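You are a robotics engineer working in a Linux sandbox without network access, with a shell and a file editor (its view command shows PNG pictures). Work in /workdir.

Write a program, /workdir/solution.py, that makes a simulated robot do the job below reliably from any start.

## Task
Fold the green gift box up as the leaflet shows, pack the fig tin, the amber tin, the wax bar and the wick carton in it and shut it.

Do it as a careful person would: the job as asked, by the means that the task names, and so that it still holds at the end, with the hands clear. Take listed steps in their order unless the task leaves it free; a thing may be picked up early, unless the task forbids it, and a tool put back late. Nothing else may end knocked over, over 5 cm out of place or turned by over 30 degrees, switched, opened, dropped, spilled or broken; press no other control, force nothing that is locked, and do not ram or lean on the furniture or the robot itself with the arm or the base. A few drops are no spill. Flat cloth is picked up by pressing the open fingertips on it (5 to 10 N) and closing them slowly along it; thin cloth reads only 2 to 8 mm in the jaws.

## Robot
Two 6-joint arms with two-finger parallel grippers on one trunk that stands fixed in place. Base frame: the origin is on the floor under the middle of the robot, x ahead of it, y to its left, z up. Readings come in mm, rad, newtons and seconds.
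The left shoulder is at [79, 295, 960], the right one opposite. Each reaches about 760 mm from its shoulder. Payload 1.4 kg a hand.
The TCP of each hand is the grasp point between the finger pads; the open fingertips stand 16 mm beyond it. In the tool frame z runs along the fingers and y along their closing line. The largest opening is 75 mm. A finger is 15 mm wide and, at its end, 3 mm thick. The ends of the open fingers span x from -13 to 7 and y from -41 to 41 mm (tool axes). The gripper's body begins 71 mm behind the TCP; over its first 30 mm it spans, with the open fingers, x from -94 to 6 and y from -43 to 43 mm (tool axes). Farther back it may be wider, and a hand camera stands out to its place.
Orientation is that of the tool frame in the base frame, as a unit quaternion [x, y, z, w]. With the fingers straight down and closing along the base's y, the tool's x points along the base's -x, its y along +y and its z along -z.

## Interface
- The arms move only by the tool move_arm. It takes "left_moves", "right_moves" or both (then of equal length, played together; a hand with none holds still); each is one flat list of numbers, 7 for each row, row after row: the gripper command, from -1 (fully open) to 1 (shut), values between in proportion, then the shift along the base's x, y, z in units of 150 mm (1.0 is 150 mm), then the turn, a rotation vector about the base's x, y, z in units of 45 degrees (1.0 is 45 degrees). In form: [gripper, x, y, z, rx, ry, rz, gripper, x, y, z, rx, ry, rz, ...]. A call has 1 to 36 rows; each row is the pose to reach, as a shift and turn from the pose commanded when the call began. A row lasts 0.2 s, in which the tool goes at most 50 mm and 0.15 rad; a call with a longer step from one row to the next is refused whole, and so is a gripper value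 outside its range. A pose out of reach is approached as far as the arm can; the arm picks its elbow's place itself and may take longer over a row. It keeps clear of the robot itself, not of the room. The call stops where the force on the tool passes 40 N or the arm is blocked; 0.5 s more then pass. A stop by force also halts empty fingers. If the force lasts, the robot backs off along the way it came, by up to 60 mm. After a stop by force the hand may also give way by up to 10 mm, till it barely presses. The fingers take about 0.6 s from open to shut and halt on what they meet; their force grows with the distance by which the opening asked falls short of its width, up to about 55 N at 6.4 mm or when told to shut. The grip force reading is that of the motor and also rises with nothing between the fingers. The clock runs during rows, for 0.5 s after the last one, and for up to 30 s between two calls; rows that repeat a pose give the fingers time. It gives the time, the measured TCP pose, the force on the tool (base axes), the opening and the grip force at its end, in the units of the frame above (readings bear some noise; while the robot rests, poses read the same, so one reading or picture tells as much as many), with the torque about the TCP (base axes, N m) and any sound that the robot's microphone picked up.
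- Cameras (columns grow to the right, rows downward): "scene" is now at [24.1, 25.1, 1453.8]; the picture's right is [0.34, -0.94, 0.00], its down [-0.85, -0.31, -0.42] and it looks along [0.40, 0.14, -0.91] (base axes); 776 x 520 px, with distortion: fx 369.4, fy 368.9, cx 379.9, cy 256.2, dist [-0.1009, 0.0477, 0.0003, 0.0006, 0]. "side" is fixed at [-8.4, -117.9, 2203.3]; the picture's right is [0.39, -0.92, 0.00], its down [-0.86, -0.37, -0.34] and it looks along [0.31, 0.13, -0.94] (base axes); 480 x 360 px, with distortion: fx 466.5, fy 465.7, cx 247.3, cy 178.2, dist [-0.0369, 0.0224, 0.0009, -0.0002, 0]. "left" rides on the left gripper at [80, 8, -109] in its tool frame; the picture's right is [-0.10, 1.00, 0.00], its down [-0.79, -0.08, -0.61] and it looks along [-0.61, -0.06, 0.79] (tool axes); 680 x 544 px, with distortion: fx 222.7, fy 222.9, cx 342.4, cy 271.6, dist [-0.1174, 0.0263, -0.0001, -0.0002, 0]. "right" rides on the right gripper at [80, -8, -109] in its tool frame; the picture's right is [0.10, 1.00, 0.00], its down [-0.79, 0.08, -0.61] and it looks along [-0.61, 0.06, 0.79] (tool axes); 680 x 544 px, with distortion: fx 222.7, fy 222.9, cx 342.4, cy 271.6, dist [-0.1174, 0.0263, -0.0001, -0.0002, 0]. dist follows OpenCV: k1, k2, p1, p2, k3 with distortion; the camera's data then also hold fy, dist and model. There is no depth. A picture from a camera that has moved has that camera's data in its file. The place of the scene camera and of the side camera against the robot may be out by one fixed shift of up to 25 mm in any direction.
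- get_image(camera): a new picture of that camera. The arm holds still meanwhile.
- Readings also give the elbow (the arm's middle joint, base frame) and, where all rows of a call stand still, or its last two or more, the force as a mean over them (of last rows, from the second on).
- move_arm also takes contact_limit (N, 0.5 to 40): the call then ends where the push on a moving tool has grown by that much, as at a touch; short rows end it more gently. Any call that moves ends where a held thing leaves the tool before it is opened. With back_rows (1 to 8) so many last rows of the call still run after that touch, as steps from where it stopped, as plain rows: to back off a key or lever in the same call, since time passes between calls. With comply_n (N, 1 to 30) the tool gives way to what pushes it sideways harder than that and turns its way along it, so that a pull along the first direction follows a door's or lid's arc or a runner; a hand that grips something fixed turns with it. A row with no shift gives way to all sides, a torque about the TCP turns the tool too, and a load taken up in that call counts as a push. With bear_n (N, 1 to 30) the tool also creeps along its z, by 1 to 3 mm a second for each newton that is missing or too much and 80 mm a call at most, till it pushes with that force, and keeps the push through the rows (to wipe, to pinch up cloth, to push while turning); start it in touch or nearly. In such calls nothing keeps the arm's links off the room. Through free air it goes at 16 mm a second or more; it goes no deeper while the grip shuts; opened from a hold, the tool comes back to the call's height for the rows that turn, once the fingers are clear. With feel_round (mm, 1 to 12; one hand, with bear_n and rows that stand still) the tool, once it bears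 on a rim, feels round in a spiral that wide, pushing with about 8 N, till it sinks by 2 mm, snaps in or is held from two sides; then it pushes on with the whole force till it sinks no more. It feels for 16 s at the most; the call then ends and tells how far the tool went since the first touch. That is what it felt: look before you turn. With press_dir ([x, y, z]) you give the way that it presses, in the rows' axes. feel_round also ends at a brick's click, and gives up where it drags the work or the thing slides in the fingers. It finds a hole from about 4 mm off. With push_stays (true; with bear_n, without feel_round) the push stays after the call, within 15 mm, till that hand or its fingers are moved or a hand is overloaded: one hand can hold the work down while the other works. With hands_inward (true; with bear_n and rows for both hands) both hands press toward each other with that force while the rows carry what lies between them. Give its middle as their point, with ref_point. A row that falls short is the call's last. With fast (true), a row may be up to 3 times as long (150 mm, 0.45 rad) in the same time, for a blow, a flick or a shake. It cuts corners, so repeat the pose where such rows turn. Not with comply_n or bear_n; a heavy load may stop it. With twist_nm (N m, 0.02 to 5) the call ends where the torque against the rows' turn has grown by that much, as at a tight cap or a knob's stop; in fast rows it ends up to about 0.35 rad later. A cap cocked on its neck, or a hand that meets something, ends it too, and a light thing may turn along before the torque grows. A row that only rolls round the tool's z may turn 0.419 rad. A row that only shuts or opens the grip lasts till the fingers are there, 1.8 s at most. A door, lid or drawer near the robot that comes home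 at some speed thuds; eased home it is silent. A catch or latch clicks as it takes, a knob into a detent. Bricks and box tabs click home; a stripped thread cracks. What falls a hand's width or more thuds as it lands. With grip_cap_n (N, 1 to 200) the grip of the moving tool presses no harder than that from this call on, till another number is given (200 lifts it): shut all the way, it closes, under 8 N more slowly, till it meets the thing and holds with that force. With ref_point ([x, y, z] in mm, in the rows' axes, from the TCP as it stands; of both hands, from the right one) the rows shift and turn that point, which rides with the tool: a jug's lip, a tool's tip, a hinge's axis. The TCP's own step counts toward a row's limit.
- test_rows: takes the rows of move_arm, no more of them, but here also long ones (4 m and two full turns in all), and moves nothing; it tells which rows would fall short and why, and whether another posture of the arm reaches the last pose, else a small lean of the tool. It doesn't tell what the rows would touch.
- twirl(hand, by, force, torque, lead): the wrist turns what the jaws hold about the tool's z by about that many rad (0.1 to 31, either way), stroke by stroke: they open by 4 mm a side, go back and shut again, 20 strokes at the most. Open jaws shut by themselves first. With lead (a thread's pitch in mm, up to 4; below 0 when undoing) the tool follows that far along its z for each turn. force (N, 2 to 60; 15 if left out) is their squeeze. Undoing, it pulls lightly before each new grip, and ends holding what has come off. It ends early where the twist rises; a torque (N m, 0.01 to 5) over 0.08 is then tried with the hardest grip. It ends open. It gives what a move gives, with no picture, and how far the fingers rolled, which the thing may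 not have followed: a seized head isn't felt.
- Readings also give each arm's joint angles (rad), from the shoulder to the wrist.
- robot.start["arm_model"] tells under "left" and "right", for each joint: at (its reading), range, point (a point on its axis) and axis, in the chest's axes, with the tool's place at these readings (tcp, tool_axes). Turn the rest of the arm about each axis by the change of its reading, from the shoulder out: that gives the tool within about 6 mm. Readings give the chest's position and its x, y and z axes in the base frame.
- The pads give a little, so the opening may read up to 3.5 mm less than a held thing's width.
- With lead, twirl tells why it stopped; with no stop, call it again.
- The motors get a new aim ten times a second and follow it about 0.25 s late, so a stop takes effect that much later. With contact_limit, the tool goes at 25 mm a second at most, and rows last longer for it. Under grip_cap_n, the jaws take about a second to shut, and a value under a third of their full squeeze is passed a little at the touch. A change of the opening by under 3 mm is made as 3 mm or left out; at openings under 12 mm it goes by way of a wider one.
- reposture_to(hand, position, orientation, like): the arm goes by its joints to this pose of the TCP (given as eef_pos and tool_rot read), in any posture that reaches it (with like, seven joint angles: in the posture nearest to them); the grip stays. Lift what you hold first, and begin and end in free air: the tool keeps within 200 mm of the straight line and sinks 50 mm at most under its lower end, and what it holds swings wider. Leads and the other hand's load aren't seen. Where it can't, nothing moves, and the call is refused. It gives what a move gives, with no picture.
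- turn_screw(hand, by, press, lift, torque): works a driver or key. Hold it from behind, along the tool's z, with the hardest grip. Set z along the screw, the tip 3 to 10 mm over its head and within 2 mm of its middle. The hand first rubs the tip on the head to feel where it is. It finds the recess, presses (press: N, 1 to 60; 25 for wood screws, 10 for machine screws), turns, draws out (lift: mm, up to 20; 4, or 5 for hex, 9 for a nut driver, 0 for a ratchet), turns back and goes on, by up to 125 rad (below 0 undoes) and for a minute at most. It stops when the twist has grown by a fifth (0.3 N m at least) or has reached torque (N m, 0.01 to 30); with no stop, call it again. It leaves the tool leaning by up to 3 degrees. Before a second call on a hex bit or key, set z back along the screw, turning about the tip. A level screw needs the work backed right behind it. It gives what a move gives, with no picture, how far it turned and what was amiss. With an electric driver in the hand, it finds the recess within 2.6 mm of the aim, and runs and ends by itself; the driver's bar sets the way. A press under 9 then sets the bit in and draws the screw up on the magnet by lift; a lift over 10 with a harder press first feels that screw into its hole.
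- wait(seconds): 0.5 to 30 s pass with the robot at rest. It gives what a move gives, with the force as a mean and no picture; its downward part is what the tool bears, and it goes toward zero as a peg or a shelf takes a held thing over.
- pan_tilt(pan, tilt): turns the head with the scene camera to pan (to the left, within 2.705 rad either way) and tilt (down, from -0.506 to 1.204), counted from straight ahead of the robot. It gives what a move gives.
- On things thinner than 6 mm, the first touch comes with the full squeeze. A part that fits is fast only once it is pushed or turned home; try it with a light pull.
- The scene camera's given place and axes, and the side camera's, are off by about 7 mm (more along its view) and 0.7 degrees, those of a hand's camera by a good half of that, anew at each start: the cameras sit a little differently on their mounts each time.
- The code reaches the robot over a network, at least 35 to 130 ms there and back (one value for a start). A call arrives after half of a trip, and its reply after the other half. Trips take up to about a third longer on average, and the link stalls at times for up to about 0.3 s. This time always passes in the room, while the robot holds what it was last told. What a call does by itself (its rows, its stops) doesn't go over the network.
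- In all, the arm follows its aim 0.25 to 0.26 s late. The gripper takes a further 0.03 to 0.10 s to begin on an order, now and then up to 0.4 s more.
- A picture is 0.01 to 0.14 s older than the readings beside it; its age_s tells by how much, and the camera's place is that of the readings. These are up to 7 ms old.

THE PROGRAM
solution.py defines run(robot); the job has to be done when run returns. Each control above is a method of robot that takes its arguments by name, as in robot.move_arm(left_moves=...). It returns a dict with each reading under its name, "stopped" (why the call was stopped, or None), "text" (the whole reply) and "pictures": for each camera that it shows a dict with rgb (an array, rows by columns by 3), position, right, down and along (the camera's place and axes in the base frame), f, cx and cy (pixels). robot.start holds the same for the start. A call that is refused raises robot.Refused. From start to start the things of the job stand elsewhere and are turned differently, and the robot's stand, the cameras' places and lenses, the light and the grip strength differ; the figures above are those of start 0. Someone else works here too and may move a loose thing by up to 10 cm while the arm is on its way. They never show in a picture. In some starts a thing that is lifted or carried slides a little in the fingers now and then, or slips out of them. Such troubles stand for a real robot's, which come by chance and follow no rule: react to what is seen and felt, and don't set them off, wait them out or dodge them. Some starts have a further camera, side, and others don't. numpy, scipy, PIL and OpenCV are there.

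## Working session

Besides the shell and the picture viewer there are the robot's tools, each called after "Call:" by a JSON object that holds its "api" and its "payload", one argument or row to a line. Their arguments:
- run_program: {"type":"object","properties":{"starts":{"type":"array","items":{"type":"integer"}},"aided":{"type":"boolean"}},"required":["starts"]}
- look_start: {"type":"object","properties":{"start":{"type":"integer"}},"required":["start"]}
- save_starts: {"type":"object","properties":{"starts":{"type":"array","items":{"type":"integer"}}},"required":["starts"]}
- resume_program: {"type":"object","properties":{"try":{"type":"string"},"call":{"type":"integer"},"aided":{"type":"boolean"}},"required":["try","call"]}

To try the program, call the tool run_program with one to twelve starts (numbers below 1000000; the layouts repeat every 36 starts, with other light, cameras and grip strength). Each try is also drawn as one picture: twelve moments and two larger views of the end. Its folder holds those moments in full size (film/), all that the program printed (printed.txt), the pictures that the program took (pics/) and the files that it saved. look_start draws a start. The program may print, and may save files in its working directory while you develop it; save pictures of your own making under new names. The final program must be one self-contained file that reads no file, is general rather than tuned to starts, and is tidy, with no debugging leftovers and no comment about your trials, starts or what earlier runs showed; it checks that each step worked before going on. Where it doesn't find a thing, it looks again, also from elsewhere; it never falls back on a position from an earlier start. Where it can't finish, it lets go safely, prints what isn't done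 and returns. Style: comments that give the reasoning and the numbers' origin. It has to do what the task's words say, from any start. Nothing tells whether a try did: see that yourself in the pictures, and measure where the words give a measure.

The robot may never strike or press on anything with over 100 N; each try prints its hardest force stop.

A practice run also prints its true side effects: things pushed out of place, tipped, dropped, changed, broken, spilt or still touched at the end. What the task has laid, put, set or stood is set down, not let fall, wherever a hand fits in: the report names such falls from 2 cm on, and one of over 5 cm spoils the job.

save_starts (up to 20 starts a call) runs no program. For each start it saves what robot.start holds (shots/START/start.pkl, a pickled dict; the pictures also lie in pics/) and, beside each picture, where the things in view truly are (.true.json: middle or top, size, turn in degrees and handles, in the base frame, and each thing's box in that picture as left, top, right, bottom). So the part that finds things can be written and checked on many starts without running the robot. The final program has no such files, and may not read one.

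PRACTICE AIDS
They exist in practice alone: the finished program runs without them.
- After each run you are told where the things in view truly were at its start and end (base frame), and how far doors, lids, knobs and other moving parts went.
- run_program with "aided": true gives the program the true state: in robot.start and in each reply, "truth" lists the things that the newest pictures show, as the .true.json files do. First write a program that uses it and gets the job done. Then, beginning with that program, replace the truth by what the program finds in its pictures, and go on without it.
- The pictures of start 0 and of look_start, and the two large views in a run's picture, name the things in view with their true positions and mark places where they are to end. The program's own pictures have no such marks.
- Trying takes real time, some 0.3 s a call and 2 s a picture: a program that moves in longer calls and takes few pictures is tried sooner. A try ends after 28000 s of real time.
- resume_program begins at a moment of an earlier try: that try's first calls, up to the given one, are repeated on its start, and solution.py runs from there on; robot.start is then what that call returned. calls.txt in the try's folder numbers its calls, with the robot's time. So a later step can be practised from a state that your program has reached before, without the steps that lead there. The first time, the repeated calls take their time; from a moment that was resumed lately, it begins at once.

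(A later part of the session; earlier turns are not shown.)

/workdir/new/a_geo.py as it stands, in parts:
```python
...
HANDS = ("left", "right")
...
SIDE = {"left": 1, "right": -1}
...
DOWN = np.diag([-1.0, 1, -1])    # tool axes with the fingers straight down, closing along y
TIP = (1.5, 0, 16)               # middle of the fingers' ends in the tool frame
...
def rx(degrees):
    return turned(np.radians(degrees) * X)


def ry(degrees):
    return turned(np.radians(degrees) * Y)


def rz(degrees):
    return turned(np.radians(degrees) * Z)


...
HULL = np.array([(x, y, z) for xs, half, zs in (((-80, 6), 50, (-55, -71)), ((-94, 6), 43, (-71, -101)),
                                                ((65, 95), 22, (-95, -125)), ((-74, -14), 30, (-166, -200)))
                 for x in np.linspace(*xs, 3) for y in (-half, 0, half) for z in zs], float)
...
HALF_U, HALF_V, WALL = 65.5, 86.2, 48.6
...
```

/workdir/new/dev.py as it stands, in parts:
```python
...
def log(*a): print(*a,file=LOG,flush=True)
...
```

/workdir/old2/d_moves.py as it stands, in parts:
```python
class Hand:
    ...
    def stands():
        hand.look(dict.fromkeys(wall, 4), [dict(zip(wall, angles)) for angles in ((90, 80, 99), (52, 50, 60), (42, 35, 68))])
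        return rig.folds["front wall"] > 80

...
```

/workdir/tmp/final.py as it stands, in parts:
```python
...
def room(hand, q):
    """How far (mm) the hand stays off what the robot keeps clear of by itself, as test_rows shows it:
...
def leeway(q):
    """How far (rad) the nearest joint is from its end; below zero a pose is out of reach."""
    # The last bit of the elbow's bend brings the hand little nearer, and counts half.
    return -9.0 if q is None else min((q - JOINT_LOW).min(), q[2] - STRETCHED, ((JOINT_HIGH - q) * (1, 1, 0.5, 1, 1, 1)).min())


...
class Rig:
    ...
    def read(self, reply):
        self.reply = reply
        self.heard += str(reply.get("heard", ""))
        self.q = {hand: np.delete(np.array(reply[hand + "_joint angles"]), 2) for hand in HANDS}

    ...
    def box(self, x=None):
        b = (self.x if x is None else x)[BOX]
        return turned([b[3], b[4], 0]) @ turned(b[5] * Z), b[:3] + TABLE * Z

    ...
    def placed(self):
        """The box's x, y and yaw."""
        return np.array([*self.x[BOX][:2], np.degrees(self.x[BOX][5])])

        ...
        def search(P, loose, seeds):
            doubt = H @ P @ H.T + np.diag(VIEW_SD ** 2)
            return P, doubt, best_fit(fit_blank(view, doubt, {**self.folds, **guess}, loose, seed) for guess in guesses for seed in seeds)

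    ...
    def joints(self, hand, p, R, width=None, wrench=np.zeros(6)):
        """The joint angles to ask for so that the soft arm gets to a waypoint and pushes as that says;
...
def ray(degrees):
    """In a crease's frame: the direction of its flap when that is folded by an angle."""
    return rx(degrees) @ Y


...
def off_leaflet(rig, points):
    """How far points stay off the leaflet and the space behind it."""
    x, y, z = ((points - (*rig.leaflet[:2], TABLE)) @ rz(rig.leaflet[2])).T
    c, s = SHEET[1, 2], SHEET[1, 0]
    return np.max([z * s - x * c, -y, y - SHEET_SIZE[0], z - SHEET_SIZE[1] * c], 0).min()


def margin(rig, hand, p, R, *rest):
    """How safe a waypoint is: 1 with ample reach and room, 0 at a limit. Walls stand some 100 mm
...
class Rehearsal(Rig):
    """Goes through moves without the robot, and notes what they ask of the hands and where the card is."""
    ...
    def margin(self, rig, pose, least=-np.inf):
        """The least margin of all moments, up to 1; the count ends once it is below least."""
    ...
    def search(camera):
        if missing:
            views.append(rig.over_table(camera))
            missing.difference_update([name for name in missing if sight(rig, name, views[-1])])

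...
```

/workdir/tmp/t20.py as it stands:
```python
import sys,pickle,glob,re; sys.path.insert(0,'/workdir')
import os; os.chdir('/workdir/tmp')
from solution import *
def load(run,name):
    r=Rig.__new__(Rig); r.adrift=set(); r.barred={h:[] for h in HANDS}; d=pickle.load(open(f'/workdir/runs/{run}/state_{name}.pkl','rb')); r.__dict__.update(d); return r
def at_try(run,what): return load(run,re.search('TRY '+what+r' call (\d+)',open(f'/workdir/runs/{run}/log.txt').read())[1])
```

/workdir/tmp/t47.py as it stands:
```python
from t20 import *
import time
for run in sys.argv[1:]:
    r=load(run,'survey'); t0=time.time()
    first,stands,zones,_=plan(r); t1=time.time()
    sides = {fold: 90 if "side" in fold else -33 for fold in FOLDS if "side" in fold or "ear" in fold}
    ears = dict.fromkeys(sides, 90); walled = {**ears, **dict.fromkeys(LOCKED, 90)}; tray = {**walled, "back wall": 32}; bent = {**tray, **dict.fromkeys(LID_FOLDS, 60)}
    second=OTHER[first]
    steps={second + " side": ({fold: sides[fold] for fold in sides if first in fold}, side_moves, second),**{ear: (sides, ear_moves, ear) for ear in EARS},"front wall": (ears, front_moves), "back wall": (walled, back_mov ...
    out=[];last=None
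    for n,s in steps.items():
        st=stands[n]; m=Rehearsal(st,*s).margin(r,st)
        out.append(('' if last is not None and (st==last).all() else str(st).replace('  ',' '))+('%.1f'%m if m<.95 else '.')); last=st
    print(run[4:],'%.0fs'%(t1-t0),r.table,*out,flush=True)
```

```bash
cd /workdir; grep PLAN runs/124_start{181,145,67}/log.txt | cut -c1-400; cd tmp; python t47.py 124_start181 124_start145 124_start67; sed -n 1,110p ../new/a_geo.py | grep -n -A14 -E "def leeway|def room|LIMITS|RANGE" | head -90
```

```text
runs/124_start181/log.txt:PLAN [340 -312] [716 260 -4] right [505 137 -178] [420   0   0] [420   0   0] [430   0   6] [420   0   0] [430   0  -6] [430  80 -82] [430  80 -82] [ 400   40 -122] [380 -20 -54] [380  40 -88] [390   0 -76] [390  20 -76] [420  20 -76] [390  80 -76]
runs/124_start145/log.txt:PLAN [336 -316] [728 260 -2] right [506 137 -179] [420   0   0] [420   0   0] [420   0   0] [420   0   0] [420   0   0] [430  80 -88] [430  80 -88] [ 400   20 -122] [370   0 -54] [370  20 -88] [370  20 -70] [380  20 -76] [420  20 -70] [370  60 -70]
runs/124_start67/log.txt:PLAN [152 -292] [512 276 -4] left [277 98 -4] [400   0   0] [400   0   0] [400   0   0] [400   0   0] [400   0   0] [380 100 -88] [380 100 -88] [ 370   60 -122] [330  20 -48] [370  60 -88] [310  40 -82] [310  80 -82] [310  80 -82] [310 100 -82]
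start181 27s [340 -312] [420  0  0]0.7 . [430  0  6]. [420  0  0]. [430  0 -6]. [430 80 -82]. . [ 400  40 -122]. [380 -20 -54]0.9 [380 40 -88]. [390  0 -76]. [390 20 -76]. [420 20 -76]. [390 80 -76].
start145 23s [336 -316] [420  0  0]0.7 . 0.5 . 0.5 [430 80 -88]. . [ 400  20 -122]. [370  0 -54]. [370 20 -88]. [370 20 -70]. [380 20 -76]. [420 20 -70]. [370 60 -70].
start67 12s [152 -292] [400  0  0]. . . . . [380 100 -88]. . [ 370  60 -122]. [330 20 -48]0.7 [370 60 -88]. [310 40 -82]. [310 80 -82]0.9 . [310 100 -82].
```

```bash
cd /workdir; ./U 124_start145 "TRY crease the right wing 0" "=> crease the right" 150; ./U 124_start70 "TRY fold the right side 0" "TRY fold the right side 2" 130
```

```text
TRY crease the right wing 0 call 296
297  r [228 -90 161] is [228 -92 158] F [1 4 0] w56.1 g0  
298  l [-63 -0 80] is [-63 -3 77] F [-4 -4 -1] w36.0 g0  
   look 299 l  149/194 [2 -1 1] box [369 21] -71 off [5 -9 -1] -2.0  
300  l [-62 0 22] is [-63 -1 22] F [1 -0 1] w36.0 g0  
301  l [-62 0 22] is [-63 -2 21] F [-0 -1 2] w7.3 g57  iw=92
302  l [-62 0 22] is [-64 -1 22] F [-2 -4 1] w7.3 g56  BOX[375 30 741 -74 0]
   look 303 s  279/295  box [380 21] -76 off [5 -9 -1] -1.9  
304  l [-62 -0 22] is [-64 -2 19] F [2 2 -0] w24.1 g0  
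305  l [-106 0 80] is [-106 0 79] F [0 1 -1] w24.1 g0  
306  l [-203 29 160] is [-203 28 159] F [-0 -3 -0] w24.1 g0  
307  r [171 -73 111] is [171 -76 107] F [-0 3 1] w72.9 g0  
   look 308 r  195/220 [1 -1 0] box [380 22] -76 off [5 -8 -1] -1.9 rw=57(58) 
309  r [188 -73 6] is [188 -77 4] F [0 -0 1] w72.9 g0  BOX[376 26 763 -74 19]
310  r [188 -73 3] is [188 -82 -0] F [-2 -1 22] w72.6 g0  
311  r [188 -67 7] is [188 -75 5] F [0 -3 19] w65.0 g0  rw=67
312  r [188 -62 13] is [188 -69 11] F [-1 -2 17] w58.1 g0  rw=85
313  r [188 -56 16] is [189 -63 13] F [-1 -7 15] w50.2 g0  rw=100
314  r [188 -49 13] is [188 -59 10] F [-0 -21 20] w36.0 g0  rw=121
315  r [188 -46 9] is [188 -56 7] F [-2 2 12] w26.1 g0  rw=136
316  r [188 -47 4] is [187 -58 2] F [-0 2 16] w23.4 g0  rw=162
317  r [188 -47 1] is [187 -56 2] F [1 1 20] w25.1 g10  rw=172
318  r [174 -64 92] is [174 -69 88] F [1 0 -2] w56.1 g0  rw=93 BOX[375 30 741 -74 0]
   look 319 r  187/212 [3 -1 0] box [381 26] -76 off [6 -4 -1] -2.1 rbe=86(91) bw=20(20) rw=90(93) f=46(55) OFF
  => crease the right wing True | lw=96 f=55 lbe=91 bw=20 rw=93 ls=89 rbe=91 rs=92 rfe=90 fw=89 wt=88 iw=92 lfe=90
TRY fold the right side 0 call 33
34  r [0 -103 76] is [-0 -103 75] F [1 -3 -0] w74.9 g0  
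35  r [0 -103 11] is [-3 -104 11] F [1 0 1] w74.9 g0  
   look 36 r  134/137 [2 -1 -1] box [464 -109] -76 off [6 1 0] -0.3  
37  r [-0 -101 0] is [1 -107 -3] F [1 -2 24] w66.0 g6  
38  r [0 -96 14] is [0 -82 0] F [1 4 18] w0.7 g0  BOX[452 -112 741 -76 0]
39  r [-0 -99 55] is [-1 -100 55] F [-1 6 -0] w74.9 g0  
40  r [87 -129 114] is [88 -130 113] F [-0 4 -1] w74.9 g0  
41  r [71 19 15] is [70 19 17] F [0 -2 1]  
42  r [71 19 1] is [72 16 0] F [2 2 17]  
43  l [4 -151 26] is [5 -154 28] F [0 0 2]  
44  l [4 -147 8] is [4 -148 8] F [-0 0 2]  
   look 45 l  124/132 [-6 3 -3] box [461 -110] -75 off [9 2 0] 0.6 rs=-3(0) 
BLOCKED the right side lies too flat for a finger to get under it
46  l [-1 -143 5] is [-2 -144 5] F [-1 -0 1]  
47  r [71 20 1] is [70 20 4] F [0 -1 -1]  
48  l [-349 -15 114] is [-352 -16 114] F [1 -2 -1]  
49  r [85 -129 114] is [88 -131 112] F [-0 -0 -1]  
   look 50 s  265/270  box [458 -110] -76 off [6 1 0] 0.1 rbe=-1(0) rfe=-3(0) rs=1(0) 
  => fold the right side False | 
TRY fold the right side 1 call 50
51  r [0 -103 76] is [-1 -103 77] F [0 1 -1] w74.9 g0  
52  r [0 -103 11] is [-1 -103 11] F [1 -0 1] w74.9 g0  
   look 53 r  135/136 [1 1 -0] box [457 -110] -76 off [5 1 1] 0.1  
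54  r [0 -100 0] is [2 -107 -4] F [3 -2 26] w65.7 g3  
55  r [0 -96 14] is [0 -86 4] F [1 3 19] w21.8 g0  BOX[450 -112 741 -75 0]
56  r [-0 -99 55] is [-1 -99 54] F [0 4 -1] w74.9 g0  
57  r [87 -124 114] is [88 -124 113] F [0 2 -0] w74.9 g0  
58  r [71 19 15] is [71 18 14] F [1 -0 2]  
59  r [71 19 1] is [73 16 0] F [2 -2 17]  
60  l [4 -151 26] is [7 -152 28] F [1 0 2]  
61  l [4 -147 8] is [5 -147 9] F [1 -1 1]  
   look 62 l  128/147 [0 0 -0] box [457 -109] -76 off [7 3 1] 0.3 rs=1(0) 
BLOCKED the right side lies too flat for a finger to get under it
63  l [5 -146 8] is [6 -146 9] F [1 -1 2]  
64  r [72 19 1] is [71 19 4] F [1 -2 0]  
65  l [-348 -13 114] is [-350 -12 111] F [-2 -3 0]  
66  r [87 -124 114] is [86 -122 113] F [-1 5 -0]  
   look 67 s  264/267  box [456 -110] -76 off [6 2 1] -0.9 rbe=0(0) rfe=-1(0) rs=2(0) 
  => fold the right side False | 
TRY fold the right side 2 call 67
```

```bash
cd /workdir; sed -n 1,135p new/a_geo.py
```

```text
"""Folds the green gift box in the leaflet's order, packs the four goods in it and shuts it.

The arms are soft and their readings are some degrees out, while the card has to be met to a
millimetre or two. So a model of the blank is fitted to the pictures before each touch; that tells
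where the box is and how far its flaps are folded, and calibrates the arms as they work. All moves
are given in the box's frame. Each step ends with a look, and is done again if it has not worked.
"""
import re
from collections import namedtuple
from contextlib import suppress
from copy import copy
from itertools import product

import cv2
import numpy as np
from scipy.optimize import least_squares
from scipy.spatial import cKDTree
from scipy.spatial.distance import cdist
from scipy.spatial.transform import Rotation

# Lengths are in mm, forces in N, the folds' and the tool's angles in degrees, joints in rad.
HANDS = ("left", "right")
OTHER = {"left": "right", "right": "left"}
SIDE = {"left": 1, "right": -1}
X, Y, Z = np.eye(3)
TABLE = 740.0                    # height of the table top
DOWN = np.diag([-1.0, 1, -1])    # tool axes with the fingers straight down, closing along y
TIP = (1.5, 0, 16)               # middle of the fingers' ends in the tool frame
FACE = (1.5, -4.5, 6)            # the sloping back of a shut finger, on which a card's edge rides
END = (1.5, -3, 16)              # the edge of its end, with which it pushes a flap
EYE = (80, 0, -109)              # about where a hand's camera is


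class Unfinished(Exception):
    """A step that cannot be got done."""


def turned(vector):
    """Matrix of a rotation vector (rad)."""
    return cv2.Rodrigues(np.array(vector, float))[0]


def turn_of(matrix):
    """Rotation vector (rad) of a matrix."""
    return Rotation.from_matrix(matrix).as_rotvec()


def rx(degrees):
    return turned(np.radians(degrees) * X)


def ry(degrees):
    return turned(np.radians(degrees) * Y)


def rz(degrees):
    return turned(np.radians(degrees) * Z)


def heading(degrees):
    return rz(degrees)[:, 0]


def wrap(degrees, period=360):
    return (degrees + period / 2) % period - period / 2


def lean(azimuth, tilt, yaw=0):
    """Attitude of a hand that is turned by yaw and whose fingers point tilt off plumb toward azimuth."""
    return turned(np.radians(tilt) * heading(azimuth - 90)) @ rz(yaw)


def ruler(degrees):
    """Cosine and sine of an angle."""
    return heading(degrees)[:2]


# ---------------------------------------------------------------- arms

# Link lengths and joint ranges are those of robot.start["arm_model"]; the left arm mirrors the right.
SHOULDER = np.array([60, -300, 960.0])
WRIST_TO_TCP = np.array([44, 0, 166.3])
UPPER_ARM, FOREARM = 264.0, np.array([245, 0, 60.0])
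TOOL_AT_ZERO = np.array([[0, 0, 1], [0, 1, 0], [-1, 0, 0.0]])
MIRROR = np.diag([1.0, -1, 1])
JOINT_LOW = np.array([-2.583, -1.536, 0.035, -1.536, 0.035, -2.059])
JOINT_HIGH = np.array([3.019, 2.059, 3.054, 1.536, 3.107, 2.059])
STRETCHED = 0.54                 # the elbow's angle 6 mm short of the arm's full length


def chain(hand, q):
    """TCP, tool axes, a point on each joint's axis and these axes."""
    A = turned(q[0] * Z)
    pitch = q[1] + q[2] - np.pi / 2
    shoulder = SHOULDER + 20 * A[:, 0]
    elbow = shoulder + A @ turned(q[1] * Y)[:, 2] * UPPER_ARM
    wrist = elbow + A @ turned(pitch * Y) @ FOREARM
    B = A @ turned((pitch + q[3]) * Y)
    knuckle = wrist + 74 * B[:, 0]
    R = B @ turned((np.pi / 2 - q[4]) * Z) @ turned(q[5] * X) @ TOOL_AT_ZERO
    p = knuckle + R @ WRIST_TO_TCP
    points = np.array([SHOULDER, shoulder, elbow, wrist, knuckle, knuckle])
    axes = np.array([Z, A[:, 1], A[:, 1], A[:, 1], -B[:, 2], R[:, 2]])
    if hand == "left":
        return MIRROR @ p, MIRROR @ R @ MIRROR, points @ MIRROR, -axes @ MIRROR
    return p, R, points, axes


def forward(hand, q):
    return chain(hand, q)[:2]


def inverse(hand, p, R):
    """Joint angles for a pose of the TCP, or None where the arm is too short."""
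    if hand == "left":
        p, R = MIRROR @ p, MIRROR @ R @ MIRROR
    w = p - R @ WRIST_TO_TCP - SHOULDER
    q1 = np.arctan2(w[1], w[0])
    A = turned(q1 * Z)
    z = A.T @ R[:, 2]
    q5 = np.pi / 2 - np.arcsin(np.clip(z[1], -1, 1))
    pitch = np.arctan2(-z[2], z[0])
    pitch += 2 * np.pi * (pitch < -np.pi / 2)
    M = (A @ turned(pitch * Y) @ turned((np.pi / 2 - q5) * Z)).T @ R @ TOOL_AT_ZERO.T
    out, up = np.hypot(w[0], w[1]) - 20 - 74 * np.cos(pitch), w[2] + 74 * np.sin(pitch)
    span, fore = np.hypot(out, up), np.linalg.norm(FOREARM)
    c = (UPPER_ARM ** 2 + fore ** 2 - span ** 2) / (2 * UPPER_ARM * fore)
    if abs(c) > 1:
        return None
    q2 = np.arctan2(out, up) - np.arccos((UPPER_ARM ** 2 + span ** 2 - fore ** 2) / (2 * UPPER_ARM * span))
    q3 = np.pi - np.arccos(c) + np.arctan2(FOREARM[2], FOREARM[0])
    return np.array([q1, q2, q3, pitch - (q2 + q3 - np.pi / 2), q5, np.arctan2(M[2, 1], M[1, 1])])


# Corners of the gripper's racks and body, of its camera and of the wrist, in the tool frame.
```

```bash
cd /workdir/tmp; cat > t56.py <<'E'
from t20 import *
np.set_printoptions(formatter={'float':lambda x:'%.2f'%x})
for run in sys.argv[1:]:
    r=at_try(run,'crease the right wing 0')
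    st=r.stands['right wing crease']
    R=Rehearsal(st,r.folds,flatten_moves,'right wing')
    print(run,st)
    for m in R.moments:
        h,p,Rr,w,wr=m[0]
        q0,q1=r.joints(h,p,Rr),r.joints(h,p,Rr,w,wr)
        print(q0,'%.2f %.2f  room %.0f %.0f'%(leeway(q0),leeway(q1),room(h,q0),room(h,q1)))
E
python t56.py 124_start181 124_start145 124_start79 | awk 'NR%1==0' | cut -c1-100
```

```text
124_start181 [390  20 -76]
[0.51 0.30 1.90 0.88 1.40 -1.34] 0.58 0.58  room 117 117
[0.57 0.47 1.99 0.66 1.57 -1.28] 0.53 0.53  room 115 115
[0.46 0.48 2.06 0.55 1.40 -1.39] 0.50 0.50  room 122 122
[0.38 0.51 2.09 0.48 1.26 -1.47] 0.48 0.48  room 126 126
[0.36 0.54 2.06 0.51 1.23 -1.49] 0.50 0.50  room 129 129
[0.36 0.54 2.06 0.51 1.23 -1.49] 0.50 0.47  room 129 100
[0.35 0.65 1.87 0.73 1.22 -1.50] 0.56 0.56  room 146 125
[0.35 0.86 1.51 1.10 1.21 -1.51] 0.43 0.52  room 173 169
[0.34 1.08 1.17 1.42 1.20 -1.52] 0.12 0.27  room 196 203
[0.34 1.21 0.96 1.57 1.20 -1.52] -0.03 0.15  room 209 220
[0.34 1.05 1.21 1.33 1.20 -1.52] 0.20 0.36  room 199 209
[0.35 0.69 1.80 0.73 1.22 -1.50] 0.56 0.54  room 162 155
[0.36 0.54 2.08 0.38 1.23 -1.50] 0.49 0.47  room 144 122
[0.34 1.03 1.25 1.30 1.20 -1.52] 0.23 0.33  room 197 192
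[0.34 1.16 1.04 1.51 1.20 -1.52] 0.03 0.15  room 205 203
[0.34 1.05 1.21 1.38 1.20 -1.52] 0.16 0.26  room 193 189
[0.35 0.75 1.70 0.90 1.21 -1.51] 0.55 0.55  room 159 144
[0.42 0.49 2.03 0.57 1.33 -1.43] 0.51 0.51  room 132 132
[0.49 0.36 1.90 0.82 1.40 -1.36] 0.58 0.58  room 126 126
124_start145 [380  20 -76]
[0.52 0.26 1.95 0.86 1.40 -1.33] 0.55 0.55  room 107 107
[0.58 0.44 2.04 0.63 1.56 -1.27] 0.51 0.51  room 106 106
[0.47 0.45 2.11 0.52 1.40 -1.37] 0.47 0.47  room 112 112
[0.39 0.48 2.14 0.46 1.27 -1.45] 0.46 0.46  room 116 116
[0.37 0.51 2.11 0.49 1.23 -1.48] 0.47 0.47  room 119 119
[0.37 0.51 2.11 0.49 1.23 -1.48] 0.47 0.45  room 119 91
[0.36 0.62 1.92 0.71 1.22 -1.48] 0.57 0.55  room 136 116
[0.35 0.82 1.58 1.07 1.21 -1.50] 0.47 0.54  room 163 160
[0.35 1.03 1.25 1.37 1.20 -1.51] 0.16 0.31  room 186 195
[0.34 1.15 1.06 1.52 1.20 -1.51] 0.02 0.20  room 200 211
[0.35 1.01 1.29 1.29 1.20 -1.50] 0.25 0.40  room 189 200
[0.36 0.66 1.86 0.70 1.22 -1.49] 0.57 0.55  room 153 146
[0.37 0.51 2.13 0.36 1.24 -1.48] 0.46 0.44  room 134 112
[0.35 0.99 1.32 1.26 1.20 -1.50] 0.27 0.37  room 187 183
[0.35 1.11 1.13 1.46 1.20 -1.51] 0.08 0.20  room 196 194
[0.35 1.00 1.29 1.34 1.20 -1.51] 0.20 0.30  room 183 180
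[0.36 0.71 1.76 0.88 1.21 -1.49] 0.57 0.56  room 150 135
[0.43 0.46 2.08 0.54 1.33 -1.42] 0.49 0.49  room 122 122
[0.50 0.32 1.95 0.80 1.40 -1.34] 0.55 0.55  room 117 117
124_start79 [360  20 -82]
[0.61 0.16 2.08 0.83 1.43 -1.08] 0.49 0.49  room 71 71
[0.68 0.37 2.14 0.63 1.59 -1.01] 0.46 0.46  room 70 70
[0.56 0.35 2.26 0.46 1.42 -1.13] 0.40 0.40  room 75 75
[0.46 0.38 2.33 0.34 1.27 -1.22] 0.36 0.36  room 78 78
[0.43 0.40 2.31 0.36 1.23 -1.25] 0.37 0.37  room 81 81
[0.43 0.40 2.31 0.36 1.23 -1.25] 0.37 0.35  room 81 55
[0.41 0.50 2.13 0.57 1.20 -1.27] 0.46 0.44  room 99 80
[0.38 0.69 1.83 0.92 1.16 -1.31] 0.61 0.60  room 126 125
[0.36 0.88 1.55 1.20 1.14 -1.34] 0.34 0.49  room 147 161
[0.35 0.98 1.41 1.32 1.13 -1.36] 0.22 0.40  room 159 178
[0.36 0.86 1.59 1.12 1.15 -1.34] 0.42 0.57  room 151 167
[0.40 0.54 2.07 0.56 1.21 -1.28] 0.49 0.48  room 116 110
[0.43 0.41 2.32 0.24 1.26 -1.25] 0.37 0.35  room 96 77
[0.36 0.84 1.61 1.09 1.15 -1.33] 0.44 0.53  room 149 148
[0.36 0.95 1.46 1.27 1.13 -1.35] 0.27 0.38  room 155 159
[0.36 0.86 1.59 1.16 1.14 -1.34] 0.37 0.47  room 144 144
[0.39 0.59 1.99 0.74 1.18 -1.29] 0.53 0.52  room 113 99
[0.50 0.35 2.25 0.46 1.35 -1.18] 0.40 0.40  room 85 85
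[0.59 0.22 2.09 0.76 1.42 -1.10] 0.48 0.48  room 81 81
```

```bash
cd /workdir; sed -n 135,175p new/a_geo.py; cd tmp; cat > t57.py <<'E'
from t20 import *
np.set_printoptions(formatter={'float':lambda x:'%.2f'%x},linewidth=200)
rig=at_try('124_start67','fold the right side 0')
print(rig.placed(),rig.stand,rig.table,rig.leaflet)
def grasp(side, roll, nod, f, depth, angle=90, width=None, lift=0):
    x, y, yaw = rig.placed() + f * (rig.stand - rig.placed())
    tip, M = (WALL - depth) * ray(angle) + (0, HALF_V, lift), np.diag([1, SIDE[side], 1])
    R = rz(yaw) @ M @ rx(angle - 90) @ M @ rz(roll) @ ry(-nod) @ DOWN
    return (x, y, rig.box()[1][2]) + rz(yaw) @ M @ tip - R @ TIP, R, width, np.zeros(6)
steps=np.linspace(0,1,13)
for name,roll,nod in product(HANDS,(0,180),(-30,-15,0,15,30)):
    m=np.array([min(margin(rig,name,*grasp('left',roll,nod,f,d)[:2]) for d in (28,-30)) for f in steps])
    p,R=grasp('left',roll,nod,0,28)[:2]; q=rig.joints(name,p,R)
    print(name,roll,nod,m[::2],q,q is not None and '%.2f %.0f %.0f'%(leeway(q),room(name,q),off_leaflet(rig,p+HULL@R.T)))
E
python t57.py
```

```text
# Corners of the gripper's racks and body, of its camera and of the wrist, in the tool frame.
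HULL = np.array([(x, y, z) for xs, half, zs in (((-80, 6), 50, (-55, -71)), ((-94, 6), 43, (-71, -101)),
                                                ((65, 95), 22, (-95, -125)), ((-74, -14), 30, (-166, -200)))
                 for x in np.linspace(*xs, 3) for y in (-half, 0, half) for z in zs], float)
# Corners of a finger, counted from its pad, and of the racks that the fingers run on.
FINGER = np.array([(x, y, z) for z, xs, thick in ((17, (-4, 7), 4), (-13, (-26, 7), 10), (-55, (-55, 7), 28)) for x in xs for y in (-1, thick)], float)
RACKS = HULL[:18]


def room(hand, q):
    """How far (mm) the hand stays off what the robot keeps clear of by itself, as test_rows shows it:
    the plate that the arms stand on, the shoulders, and (but for the camera) the trunk."""
    p, R = forward(hand, q)
    x, y, z = (p + HULL @ R.T).T
    return min(np.maximum(x - 176, z - 878).min(),
               np.maximum(np.hypot(x - SHOULDER[0], np.abs(y) + SHOULDER[1]) - 76, z - 1060).min(),
               np.maximum(x - 144, np.abs(y) - 136)[HULL[:, 0] < 50].min())


def bones(hand, q):
    """Points along the forearm, the wrist and the gripper."""
    p, R, points, _ = chain(hand, q)
    joints = points[2], points[3], points[4], p + R @ (-44, 0, -80)
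    return np.concatenate([np.linspace(a, b, n) for a, b, n in zip(joints, joints[1:], (10, 4, 4))])


def leeway(q):
    """How far (rad) the nearest joint is from its end; below zero a pose is out of reach."""
    # The last bit of the elbow's bend brings the hand little nearer, and counts half.
    return -9.0 if q is None else min((q - JOINT_LOW).min(), q[2] - STRETCHED, ((JOINT_HIGH - q) * (1, 1, 0.5, 1, 1, 1)).min())


# ---------------------------------------------------------------- the blank

# The box's frame: origin on the table under the middle of the floor, u toward the lid, v to the
# left, z up. The outlines are measured on the flat blank.
CARD = 1.5
HALF_U, HALF_V, WALL = 65.5, 86.2, 48.6


def panel(parent, pivot, axis, outline, flip=1):
[276.29 96.09 -3.72] [400   0   0] [152.00 -292.00] [512.00 276.00 -4.00]
left 0 -30 [1.79 1.36 0.88 0.30 -0.45 -1.70 -60.00] [0.38 0.88 1.67 1.11 1.44 0.17] 0.43 75 108
left 0 -15 [3.56 3.26 2.91 2.52 2.05 1.49 0.75] [0.41 0.63 1.96 0.81 1.50 0.23] 0.55 39 134
left 0 0 [0.70 2.61 3.49 3.91 4.27 3.89 3.43] [0.46 0.40 2.24 0.50 1.58 0.29] 0.41 7 164
left 0 15 [-1.81 -0.59 1.24 2.94 3.34 3.76 4.20] [0.53 0.21 2.50 0.19 1.69 0.35] 0.28 -18 196
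left 0 30 [-4.26 -3.10 -1.19 0.73 2.44 2.83 3.24] [0.63 0.08 2.75 -0.15 1.83 0.40] 0.15 -43 224
left 180 -30 [-4.39 -2.85 -2.89 -2.90 -2.90 -2.88 -2.85] [0.91 0.26 3.01 -0.50 1.95 -2.47] -0.41 -44 253
left 180 -15 [-3.51 -3.43 -3.36 -3.28 -3.21 -3.13 -3.06] [0.74 0.09 2.82 0.02 1.74 -2.58] -0.53 -26 216
left 180 0 [-4.26 -4.10 -3.96 -3.83 -3.71 -3.60 -3.49] [0.61 0.16 2.59 0.39 1.58 -2.70] -0.64 1 178
left 180 15 [-4.98 -4.79 -4.62 -4.47 -4.33 -4.19 -4.07] [0.52 0.33 2.33 0.72 1.47 -2.81] -0.75 27 142
left 180 30 [-5.62 -5.45 -5.28 -5.13 -4.99 -4.86 -4.74] [0.45 0.55 2.05 1.04 1.41 -2.90] -0.84 57 110
right 0 -30 [-60 -60 -60 -60 -60 -60 -60] None False
right 0 -15 [-60 -60 -60 -60 -60 -60 -60] None False
right 0 0 [-60 -60 -60 -60 -60 -60 -60] None False
right 0 15 [-60.00 -0.05 0.74 1.23 1.55 1.73 1.79] [1.13 1.26 0.61 1.22 1.80 1.19] 0.07 -13 196
right 0 30 [-3.78 -2.51 -0.55 1.40 3.33 4.43 4.65] [1.22 1.13 0.91 0.99 2.05 1.25] 0.37 -38 224
right 180 -30 [-3.39 -1.42 0.28 0.93 0.45 -0.04 -0.53] [1.37 1.16 1.04 0.92 2.07 -1.72] 0.34 -34 253
right 180 -15 [-1.55 0.42 1.03 0.61 0.17 -0.27 -0.72] [1.30 1.14 0.95 1.04 1.81 -1.78] 0.28 -15 216
right 180 0 [0.07 0.92 0.52 0.11 -0.30 -0.72 -1.14] [1.21 1.21 0.74 1.24 1.55 -1.86] 0.20 10 178
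right 180 15 [-60 -60 -60 -60 -60 -60 -60] None False
right 180 30 [-60 -60 -60 -60 -60 -60 -60] None False
```

```bash
cd /workdir; cat > tmp/t58.py <<'E'
import glob,re,sys
for d in sorted(sum((glob.glob('runs/%s_*'%r) for r in sys.argv[1:]),[])):
    L=open(d+'/log.txt').read().split('\n'); out=[]
    for i,l in enumerate(L):
        m=re.match(r' \. (\d+)  ([lr]) \[(\S+) (\S+) 0\] is \[(\S+) (\S+) (\S+)\] F \[(\S+) (\S+) (\S+)\] w(6\d\.\d)',l)
        if m and 95<abs(float(m[4]))<106:
            nxt=[x for x in L[i+1:i+5] if x.startswith(' . ')]
            n=re.search(r'is \[(\S+) (\S+) (\S+)\] F \[(\S+) (\S+) (\S+)\] w(\S+) g(\d+)\s+(.*)',nxt[0])
            a=re.findall(r'[lr]s=(\d+)',nxt[0]+nxt[1])
            sg=1 if float(m[4])>0 else -1
            out.append('%s%s dy%+.0f z%s F%s w%s>%s %s'%(m[2],'+' if sg>0 else '-',sg*(float(m[6])-float(m[4])),m[7],m[10],m[11],n[7] if n else '?','OK'+a[0] if a else 'FAIL'))
    print(d[5:].replace('start',''),' | '.join(out))
E
python tmp/t58.py 121 122 123 124 | cut -c1-330
```

```text
121_36 l- dy+5 z-1 F24 w65.5>12.2 OK14 | l+ dy+0 z-1 F25 w65.5>19.2 OK13
121_37 l- dy+1 z-4 F24 w65.9>54.4 OK37 | l+ dy+4 z-2 F24 w66.2>27.5 OK2 | l+ dy+2 z-2 F24 w65.3>55.0 OK38
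121_38 r- dy-0 z-4 F23 w65.9>45.0 OK14 | l+ dy+2 z-2 F23 w65.5>42.1 OK9
121_42 l+ dy+2 z-1 F25 w65.9>58.7 OK40 | r- dy+2 z-2 F25 w65.9>55.9 OK38
121_43 l+ dy+3 z0 F25 w65.6>57.1 OK37 | r- dy+1 z-3 F22 w65.6>42.5 OK8
121_44 r- dy+2 z-2 F23 w65.5>42.2 OK9 | l+ dy+3 z-1 F24 w65.5>37.8 OK8
121_45 r- dy+2 z-1 F26 w65.4>45.0 OK14 | l+ dy+0 z-4 F23 w65.4>4.2 FAIL | l+ dy+1 z-4 F23 w65.3>26.2 OK13
121_46 l+ dy+1 z-3 F23 w65.6>45.5 OK12 | r- dy+4 z-2 F25 w65.1>33.4 OK7
121_47 l- dy+3 z-2 F24 w65.1>44.2 OK14 | l+ dy+1 z-3 F22 w65.9>43.8 OK13
121_51 l+ dy+1 z-3 F22 w65.8>45.1 OK12 | r- dy+2 z-4 F24 w66.1>17.8 OK13
121_68 l+ dy+3 z-0 F25 w66.7>49.9 OK15 | r- dy+2 z-4 F22 w65.7>47.1 OK13
121_69 l+ dy+1 z-3 F23 w66.0>56.8 OK38 | r- dy+3 z-1 F25 w66.5>35.5 OK14
122_105 l+ dy+1 z-1 F23 w66.6>49.3 OK15 | r- dy+2 z-2 F24 w65.5>13.7 OK13
122_109 l+ dy+4 z-2 F26 w65.4>43.2 OK14
122_48 r- dy-0 z-2 F22 w66.4>57.3 OK38 | l+ dy+1 z-2 F24 w65.7>53.6 OK37
122_49 l+ dy+2 z-3 F24 w65.7>43.2 OK9 | r- dy+1 z-3 F23 w65.3>43.9 OK12
122_50 r- dy+1 z-2 F25 w65.5>57.7 OK39 | l+ dy+0 z-1 F25 w65.8>42.6 OK13
122_52 r- dy+1 z-3 F22 w66.2>46.9 OK14 | l+ dy+2 z-3 F23 w66.0>46.0 OK13
122_53 l+ dy+1 z-0 F26 w66.6>45.4 OK14 | r- dy+1 z-3 F24 w65.2>42.1 OK10
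122_54 l+ dy+2 z-3 F24 w65.5>47.0 OK14 | r- dy-0 z-5 F22 w66.2>48.2 OK10
122_55 l+ dy+1 z-4 F23 w66.6>45.0 OK13 | r- dy+1 z-3 F23 w65.8>44.2 OK7
122_56 l+ dy+2 z-1 F24 w65.6>30.6 OK14 | r- dy+1 z-4 F22 w66.0>41.1 OK13
122_58 l+ dy-1 z-0 F24 w65.4>45.9 OK8 | r- dy+2 z-1 F25 w65.1>50.5 OK32
122_73 l+ dy+4 z-1 F25 w65.9>50.8 OK15
123_105 l+ dy+1 z-1 F25 w66.1>58.5 OK40 | r- dy+3 z-1 F26 w65.8>60.5 OK39
123_109 
123_50 r- dy+1 z-2 F22 w66.5>58.4 OK39 | l+ dy+2 z-1 F26 w66.0>53.8 OK13
123_58 l+ dy+0 z-0 F24 w65.7>55.8 OK38 | r- dy+3 z-2 F24 w65.7>45.0 OK14
123_59 l+ dy+0 z-2 F23 w65.6>34.3 OK14 | r- dy+1 z-3 F22 w64.3>11.2 OK13
123_60 r- dy+1 z-1 F24 w66.0>49.8 OK15
123_61 l+ dy+2 z-3 F24 w66.4>43.9 OK8
123_62 l+ dy+0 z-5 F23 w66.0>34.2 OK12 | r- dy+3 z-1 F26 w65.8>45.0 OK13
123_63 l+ dy+0 z-2 F24 w65.4>50.7 OK14 | r- dy+1 z-6 F22 w65.7>42.6 OK13
123_64 l+ dy+1 z-2 F23 w66.0>45.6 OK12 | r- dy+2 z-3 F24 w66.0>42.0 OK8
123_65 r- dy+3 z-2 F22 w66.8>48.9 OK14 | l+ dy+2 z-2 F24 w65.8>55.5 OK20
123_73 l+ dy+2 z0 F24 w65.9>37.4 OK10
124_141 l+ dy+1 z-3 F22 w66.3>58.6 OK40 | r- dy+4 z-2 F25 w66.3>58.3 OK38
124_145 l+ dy+4 z-3 F23 w66.7>48.2 OK13
124_181 l- dy+3 z-2 F24 w66.2>45.0 OK14 | l+ dy+4 z-2 F25 w66.2>37.4 OK9
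124_67 l+ dy+1 z-0 F24 w66.7>46.4 OK14
124_70 r- dy+6 z-3 F24 w66.0>0.7 FAIL | r- dy+7 z-4 F26 w65.7>21.8 FAIL | r- dy+5 z-4 F24 w65.7>39.3 FAIL | r- dy+8 z-4 F26 w65.0>17.2 FAIL | r- dy+7 z-4 F25 w66.0>25.7 OK8 | l+ dy+3 z-1 F24 w65.7>51.5 OK35
124_71 r- dy+1 z-3 F23 w65.1>48.1 OK34
124_74 r- dy+2 z-2 F23 w65.2>40.9 OK14 | l+ dy+3 z-3 F24 w65.5>19.1 OK13
124_75 r- dy+2 z-5 F22 w66.0>42.0 OK7 | l+ dy+2 z-1 F23 w66.0>44.0 OK6
124_76 r- dy+2 z-2 F23 w66.1>41.9 OK14 | l+ dy+1 z-2 F24 w65.8>32.7 OK9
124_77 l+ dy+4 z0 F24 w66.7>42.5 OK14 | r- dy+1 z-4 F24 w66.3>41.9 OK10
124_78 l+ dy+2 z-1 F25 w65.2>48.2 OK14 | r- dy+1 z-2 F24 w65.5>43.9 OK13
124_79 l+ dy+2 z1 F26 w66.2>48.2 OK13 | r- dy+2 z-2 F24 w65.9>31.3 OK9
```

```bash
cd /workdir; ./U 124_start70 "TRY fold the right side 4" "TRY fold the left front ear 0" 150 | grep -v sight; grep PLAN runs/124_start70/log.txt | cut -c1-100
```

```text
TRY fold the right side 4 call 101
102  r [-0 -103 76] is [-1 -104 75] F [-1 3 -0] w74.9 g0  
103  r [-0 -103 11] is [-1 -104 11] F [1 0 1] w74.9 g0  
   look 104 r  136/140 [0 -0 -0] box [452 -111] -76 off [6 1 0] -0.6  
105  r [-0 -100 0] is [1 -107 -4] F [1 -2 25] w66.0 g6  
106  r [0 -96 14] is [-0 -87 5] F [0 3 19] w25.7 g0  rs=8 BOX[444 -113 741 -75 0]
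107  r [-0 -99 55] is [1 -100 54] F [1 3 -1] w74.9 g0  
108  r [87 -118 114] is [88 -119 114] F [0 2 -1] w74.9 g0  
109  l [-70 15 14] is [-68 15 15] F [4 3 0]  
110  l [-70 15 0] is [-72 13 -2] F [-3 -1 15]  
111  r [-0 -150 25] is [-0 -153 23] F [1 1 2]  
112  r [0 -146 7] is [-0 -146 5] F [-0 -1 2]  
   look 113 r  132/142 [1 2 -1] box [450 -112] -76 off [6 1 0] -0.8 rs=6(8) 
114  r [-0 -130 1] is [0 -133 0] F [-0 -7 0]  
115  r [-0 -115 26] is [-0 -127 18] F [0 -7 -3]  rs=28
116  r [-0 -75 34] is [5 -127 1] F [2 -11 2]  rs=8 BOX[449 -112 741 -73 0]
117  r [-0 -66 30] is [5 -127 -0] F [6 -23 25]  
    STOP 118 row 2 (right hand): the force on the tool passed its limit 
118  r [-0 -59 23] is [3 -127 2] F [-0 -1 3] w0.0 g0 ['stops so far: 1, the hardest at 52 N', 'stopped in row 2 (right hand): the force on the tool pa
BLOCKED stopped in row 2 (right hand): the force on the tool passed its limit at 52 N (the readings are from after the stop); the commanded pose is no
119  l [-68 22 4] is [-69 23 3] F [1 2 0]  
120  r [3 -127 2] is [4 -127 2] F [0 -1 3] w0.0 g0  
121  l [-349 -6 115] is [-351 -10 109] F [1 2 -2]  
122  r [87 -116 115] is [89 -117 111] F [-2 -4 0] w0.0 g0  
   look 123 s  253/259  box [462 -110] -74 off [-0 -2 0] -0.7 rbe=-2(0) rfe=-1(0) rs=14(10) 
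  => fold the right side False | rs=10
TRY fold the right side 5 call 123
124  r [72 19 15] is [72 21 15] F [0 0 2] w0.0 g0  
125  r [72 19 1] is [73 19 0] F [0 -2 17] w0.0 g0  
126  l [4 -151 26] is [3 -157 24] F [-0 -1 1]  
127  l [4 -147 8] is [1 -151 4] F [1 -2 2]  
   look 128 l  136/144 [1 -2 -1] box [463 -109] -74 off [1 -1 0] -0.8 rs=15(10) 
129  l [4 -127 2] is [3 -127 3] F [2 -2 2]  
130  l [7 -116 28] is [3 -121 18] F [5 -5 -2]  rs=27
131  l [4 -76 35] is [1 -86 26] F [1 -5 2]  rs=82
132  l [4 -67 31] is [0 -81 19] F [-5 -6 3]  rs=93
133  l [4 -60 24] is [0 -83 4] F [-3 -7 4]  rs=70 BOX[464 -108 741 -74 0]
134  l [4 -55 17] is [3 -82 3] F [-7 -8 6]  
135  l [4 -53 12] is [5 -81 1] F [-5 -8 7]  
136  l [4 -53 12] is [5 -81 1] F [-9 -8 7]  
137  l [4 -53 12] is [5 -81 1] F [-4 -7 6]  
138  l [4 -114 28] is [-2 -120 22] F [-3 1 1]  rs=47
139  r [82 -133 115] is [83 -132 112] F [1 3 -1] w0.0 g0  
140  l [-349 -7 115] is [-356 -11 106] F [-0 -3 0]  
   look 141 s  241/250  box [468 -107] -74 off [3 -0 0] -0.3 rbe=-2(0) rfe=-1(0) rs=50(47) 
  => fold the right side False | rs=47
TRY fold the right side 6 call 141
142  r [72 19 15] is [71 22 13] F [0 -0 2] w0.0 g0  
143  r [72 19 1] is [73 19 0] F [1 -0 17] w0.0 g0  
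144  l [4 -151 26] is [2 -157 23] F [-2 0 1]  
145  l [4 -147 8] is [1 -150 5] F [0 -0 2]  
   look 146 l  245/247 [0 -3 -0] box [470 -106] -74 off [5 1 0] -0.3 rs=48(47) 
147  l [4 -117 26] is [-0 -120 19] F [1 -0 -2]  
148  l [4 -76 35] is [-2 -80 28] F [-4 -4 3]  rs=106
149  l [4 -67 31] is [1 -78 26] F [-5 -6 4]  rs=111
150  l [4 -60 24] is [6 -76 22] F [-4 -8 6]  rs=113 BOX[466 -107 741 -74 0]
151  l [4 -55 17] is [8 -76 19] F [-6 -10 11]  rs=116
152  l [4 -53 12] is [13 -75 16] F [-8 -11 14]  rs=117
153  l [4 -53 12] is [13 -75 15] F [-6 -11 15]  
154  l [4 -53 12] is [13 -75 14] F [-5 -10 15]  BOX[468 -106 741 -74 0]
155  l [4 -114 28] is [3 -120 24] F [0 -0 1]  rs=68
156  r [84 -139 115] is [85 -139 111] F [0 2 -0] w0.0 g0  
157  l [-349 -18 115] is [-355 -22 108] F [-0 -4 -0]  
   look 158 s  282/289  box [475 -105] -75 off [7 1 0] -0.8 rbe=-0(0) rfe=-2(0) rs=102(68) OFF
  => fold the right side True | rs=68
TRY put the wick carton aside 0 call 158
159  l [-202 -133 55] is [-205 -138 49] F [-0 0 1] w53.1 g0  
161  l [-205 -128 12] is [-209 -133 6] F [1 -0 1] w53.1 g0  
162  l [-205 -128 3] is [-210 -132 0] F [1 -1 5] w53.1 g0  
163  l [-205 -128 3] is [-216 -134 -0] F [-0 -1 5] w29.4 g11  
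164  l [-428 -107 35] is [-431 -108 31] F [1 1 -1] w29.4 g12  
165  l [-428 -107 14] is [-434 -113 8] F [1 -0 2] w29.4 g11  
166  l [-428 -107 3] is [-434 -113 -1] F [1 -2 9] w29.4 g11  
167  l [-428 -107 4] is [-431 -109 0] F [0 1 -0] w45.2 g0  
168  l [-428 -107 70] is [-431 -110 66] F [-1 -0 -3] w45.2 g0  
  => put the wick carton aside True | rs=68
TRY fold the left side 0 call 169
170  l [-348 -27 115] is [-354 -32 107] F [-0 -3 -1] w45.2 g0  
171  r [-0 -70 77] is [1 -69 75] F [1 -5 0] w40.3 g0  
   look 172 r  112/130 [0 4 -1] box [471 -105] -74 off [3 1 0] -0.2  
173  r [-0 -82 20] is [1 -79 20] F [0 0 1] w40.3 g0  rs=53
174  r [-0 -82 20] is [1 -80 18] F [0 -1 1]  
175  r [-2 -155 21] is [-1 -153 19] F [1 -1 2]  rs=51 BOX[411 -117 741 -63 0]
176  r [0 -86 79] is [0 -87 76] F [-1 -1 -2] w39.9 g0  rs=53 BOX[400 -121 741 -61 0]
   look 177 r RAISED 8/119 [0 0 0] box [330 -60] -6 off [-70 61 0] 55.0 rs=71(53) OFF
BLOCKED the box is not as expected
178  r [0 -86 79] is [1 -87 76] F [1 0 -2] w74.9 g0  
179  r [46 -161 115] is [47 -163 112] F [-3 1 1] w74.9 g0  
   look 180 s RAISED 25/233  box [330 -60] -6 off [-70 61 0] 55.0 ls=0(0) lbe=0(1) lfe=0(0) rs=71(53) OFF
   look 183 s  243/307  box [405 -120] -61 off [5 1 0] -0.3 ls=-0(0) lbe=-0(1) lfe=-2(0) 
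  => fold the left side False | rs=53
TRY fold the left side 1 call 183
184  r [-0 -112 74] is [-1 -114 73] F [1 0 1] w39.9 g0  
   look 185 r  172/186 [-0 -1 -0] box [406 -120] -61 off [6 1 0] -0.2  
186  r [-0 -93 19] is [-1 -95 18] F [0 -2 1] w39.9 g0  
187  r [-0 -93 19] is [1 -86 22] F [0 -1 1] w1.7 g54  rs=69 BOX[410 -118 742 -62 0]
188  r [-18 -87 21] is [-20 -88 22] F [2 -4 3] w1.7 g54  rs=90 BOX[328 -59 741 -7 0]
189  r [0 -86 79] is [-2 -86 78] F [-0 -0 -2] w39.6 g0  rs=68
   look 190 r  99/130 [3 -0 -0] box [328 -59] -7 off [-0 -0 0] -0.1 rs=53(68) OFF
191  r [51 -160 115] is [52 -163 115] F [-2 0 0] w39.6 g0  
192  l [0 103 76] is [-3 104 76] F [-6 3 0] w74.9 g0  
193  l [0 103 11] is [-2 103 10] F [-0 1 1] w74.9 g0  
   look 194 l  130/138 [-1 -2 1] box [330 -59] -7 off [2 -0 -0] -0.2 rbe=7(0) rs=55(68) OFF
195  l [0 100 0] is [-6 103 -1] F [-1 2 24] w65.7 g4  
196  l [-0 96 14] is [-6 103 14] F [-0 1 21] w51.5 g4  ls=35
197  l [0 99 55] is [2 100 56] F [3 -3 -0] w74.9 g0  ls=14 BOX[328 -62 741 -6 0]
198  l [-7 285 115] is [-7 287 115] F [3 0 -0] w74.9 g0  
199  r [-0 -15 14] is [-1 -14 13] F [-1 -0 2]  
200  r [-0 -15 0] is [-2 -16 -0] F [1 0 16]  
201  l [0 150 25] is [-2 150 25] F [0 0 1]  
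202  l [-0 146 7] is [-2 145 8] F [0 -0 2]  
   look 203 l  134/153 [3 1 1] box [330 -61] -7 off [2 1 -0] -0.7 ls=14(14) rs=58(67) OFF
204  l [-0 127 1] is [-2 128 0] F [-2 5 1]  
205  l [0 115 26] is [-2 114 24] F [-0 3 -2]  ls=46
206  l [0 75 34] is [-4 75 32] F [-2 3 2]  ls=110
207  l [-0 66 30] is [-4 65 28] F [-4 4 3]  ls=127
208  l [-0 59 23] is [-4 61 24] F [-4 4 5]  lbe=-2 lfe=-2 ls=137
209  l [-0 54 16] is [-4 59 21] F [-5 7 9]  lbe=-12 lfe=-12 ls=142
210  l [-0 52 11] is [-5 58 18] F [-1 9 14]  lbe=-27 lfe=-28 ls=148
211  l [-0 52 11] is [-4 56 16] F [0 7 15]  lbe=-44 lfe=-44 ls=152
212  l [-0 52 11] is [-5 55 12] F [-1 6 13]  lbe=-73 lfe=-73 ls=160
213  l [-0 113 27] is [3 114 27] F [0 -1 2]  lbe=-35 lfe=-35 ls=88
214  r [47 -159 115] is [47 -161 115] F [-3 -0 -0]  
215  l [-5 287 115] is [-6 287 114] F [-2 -1 -1]  
   look 216 s  242/254  box [331 -60] -7 off [3 2 -0] -1.0 ls=90(88) lbe=-35(-35) lfe=-30(-35) 
  => fold the left side True | rs=67 lfe=-35 ls=88 lbe=-35
SAVED fold_sides at call 216
TRY fold the left front ear 0 call 216
PLAN [204 -496] [584 56 2] right [464 -109 -76] [330 -60  -6] [390 -80  -6] [ 380 -120    6] [390 -4
```

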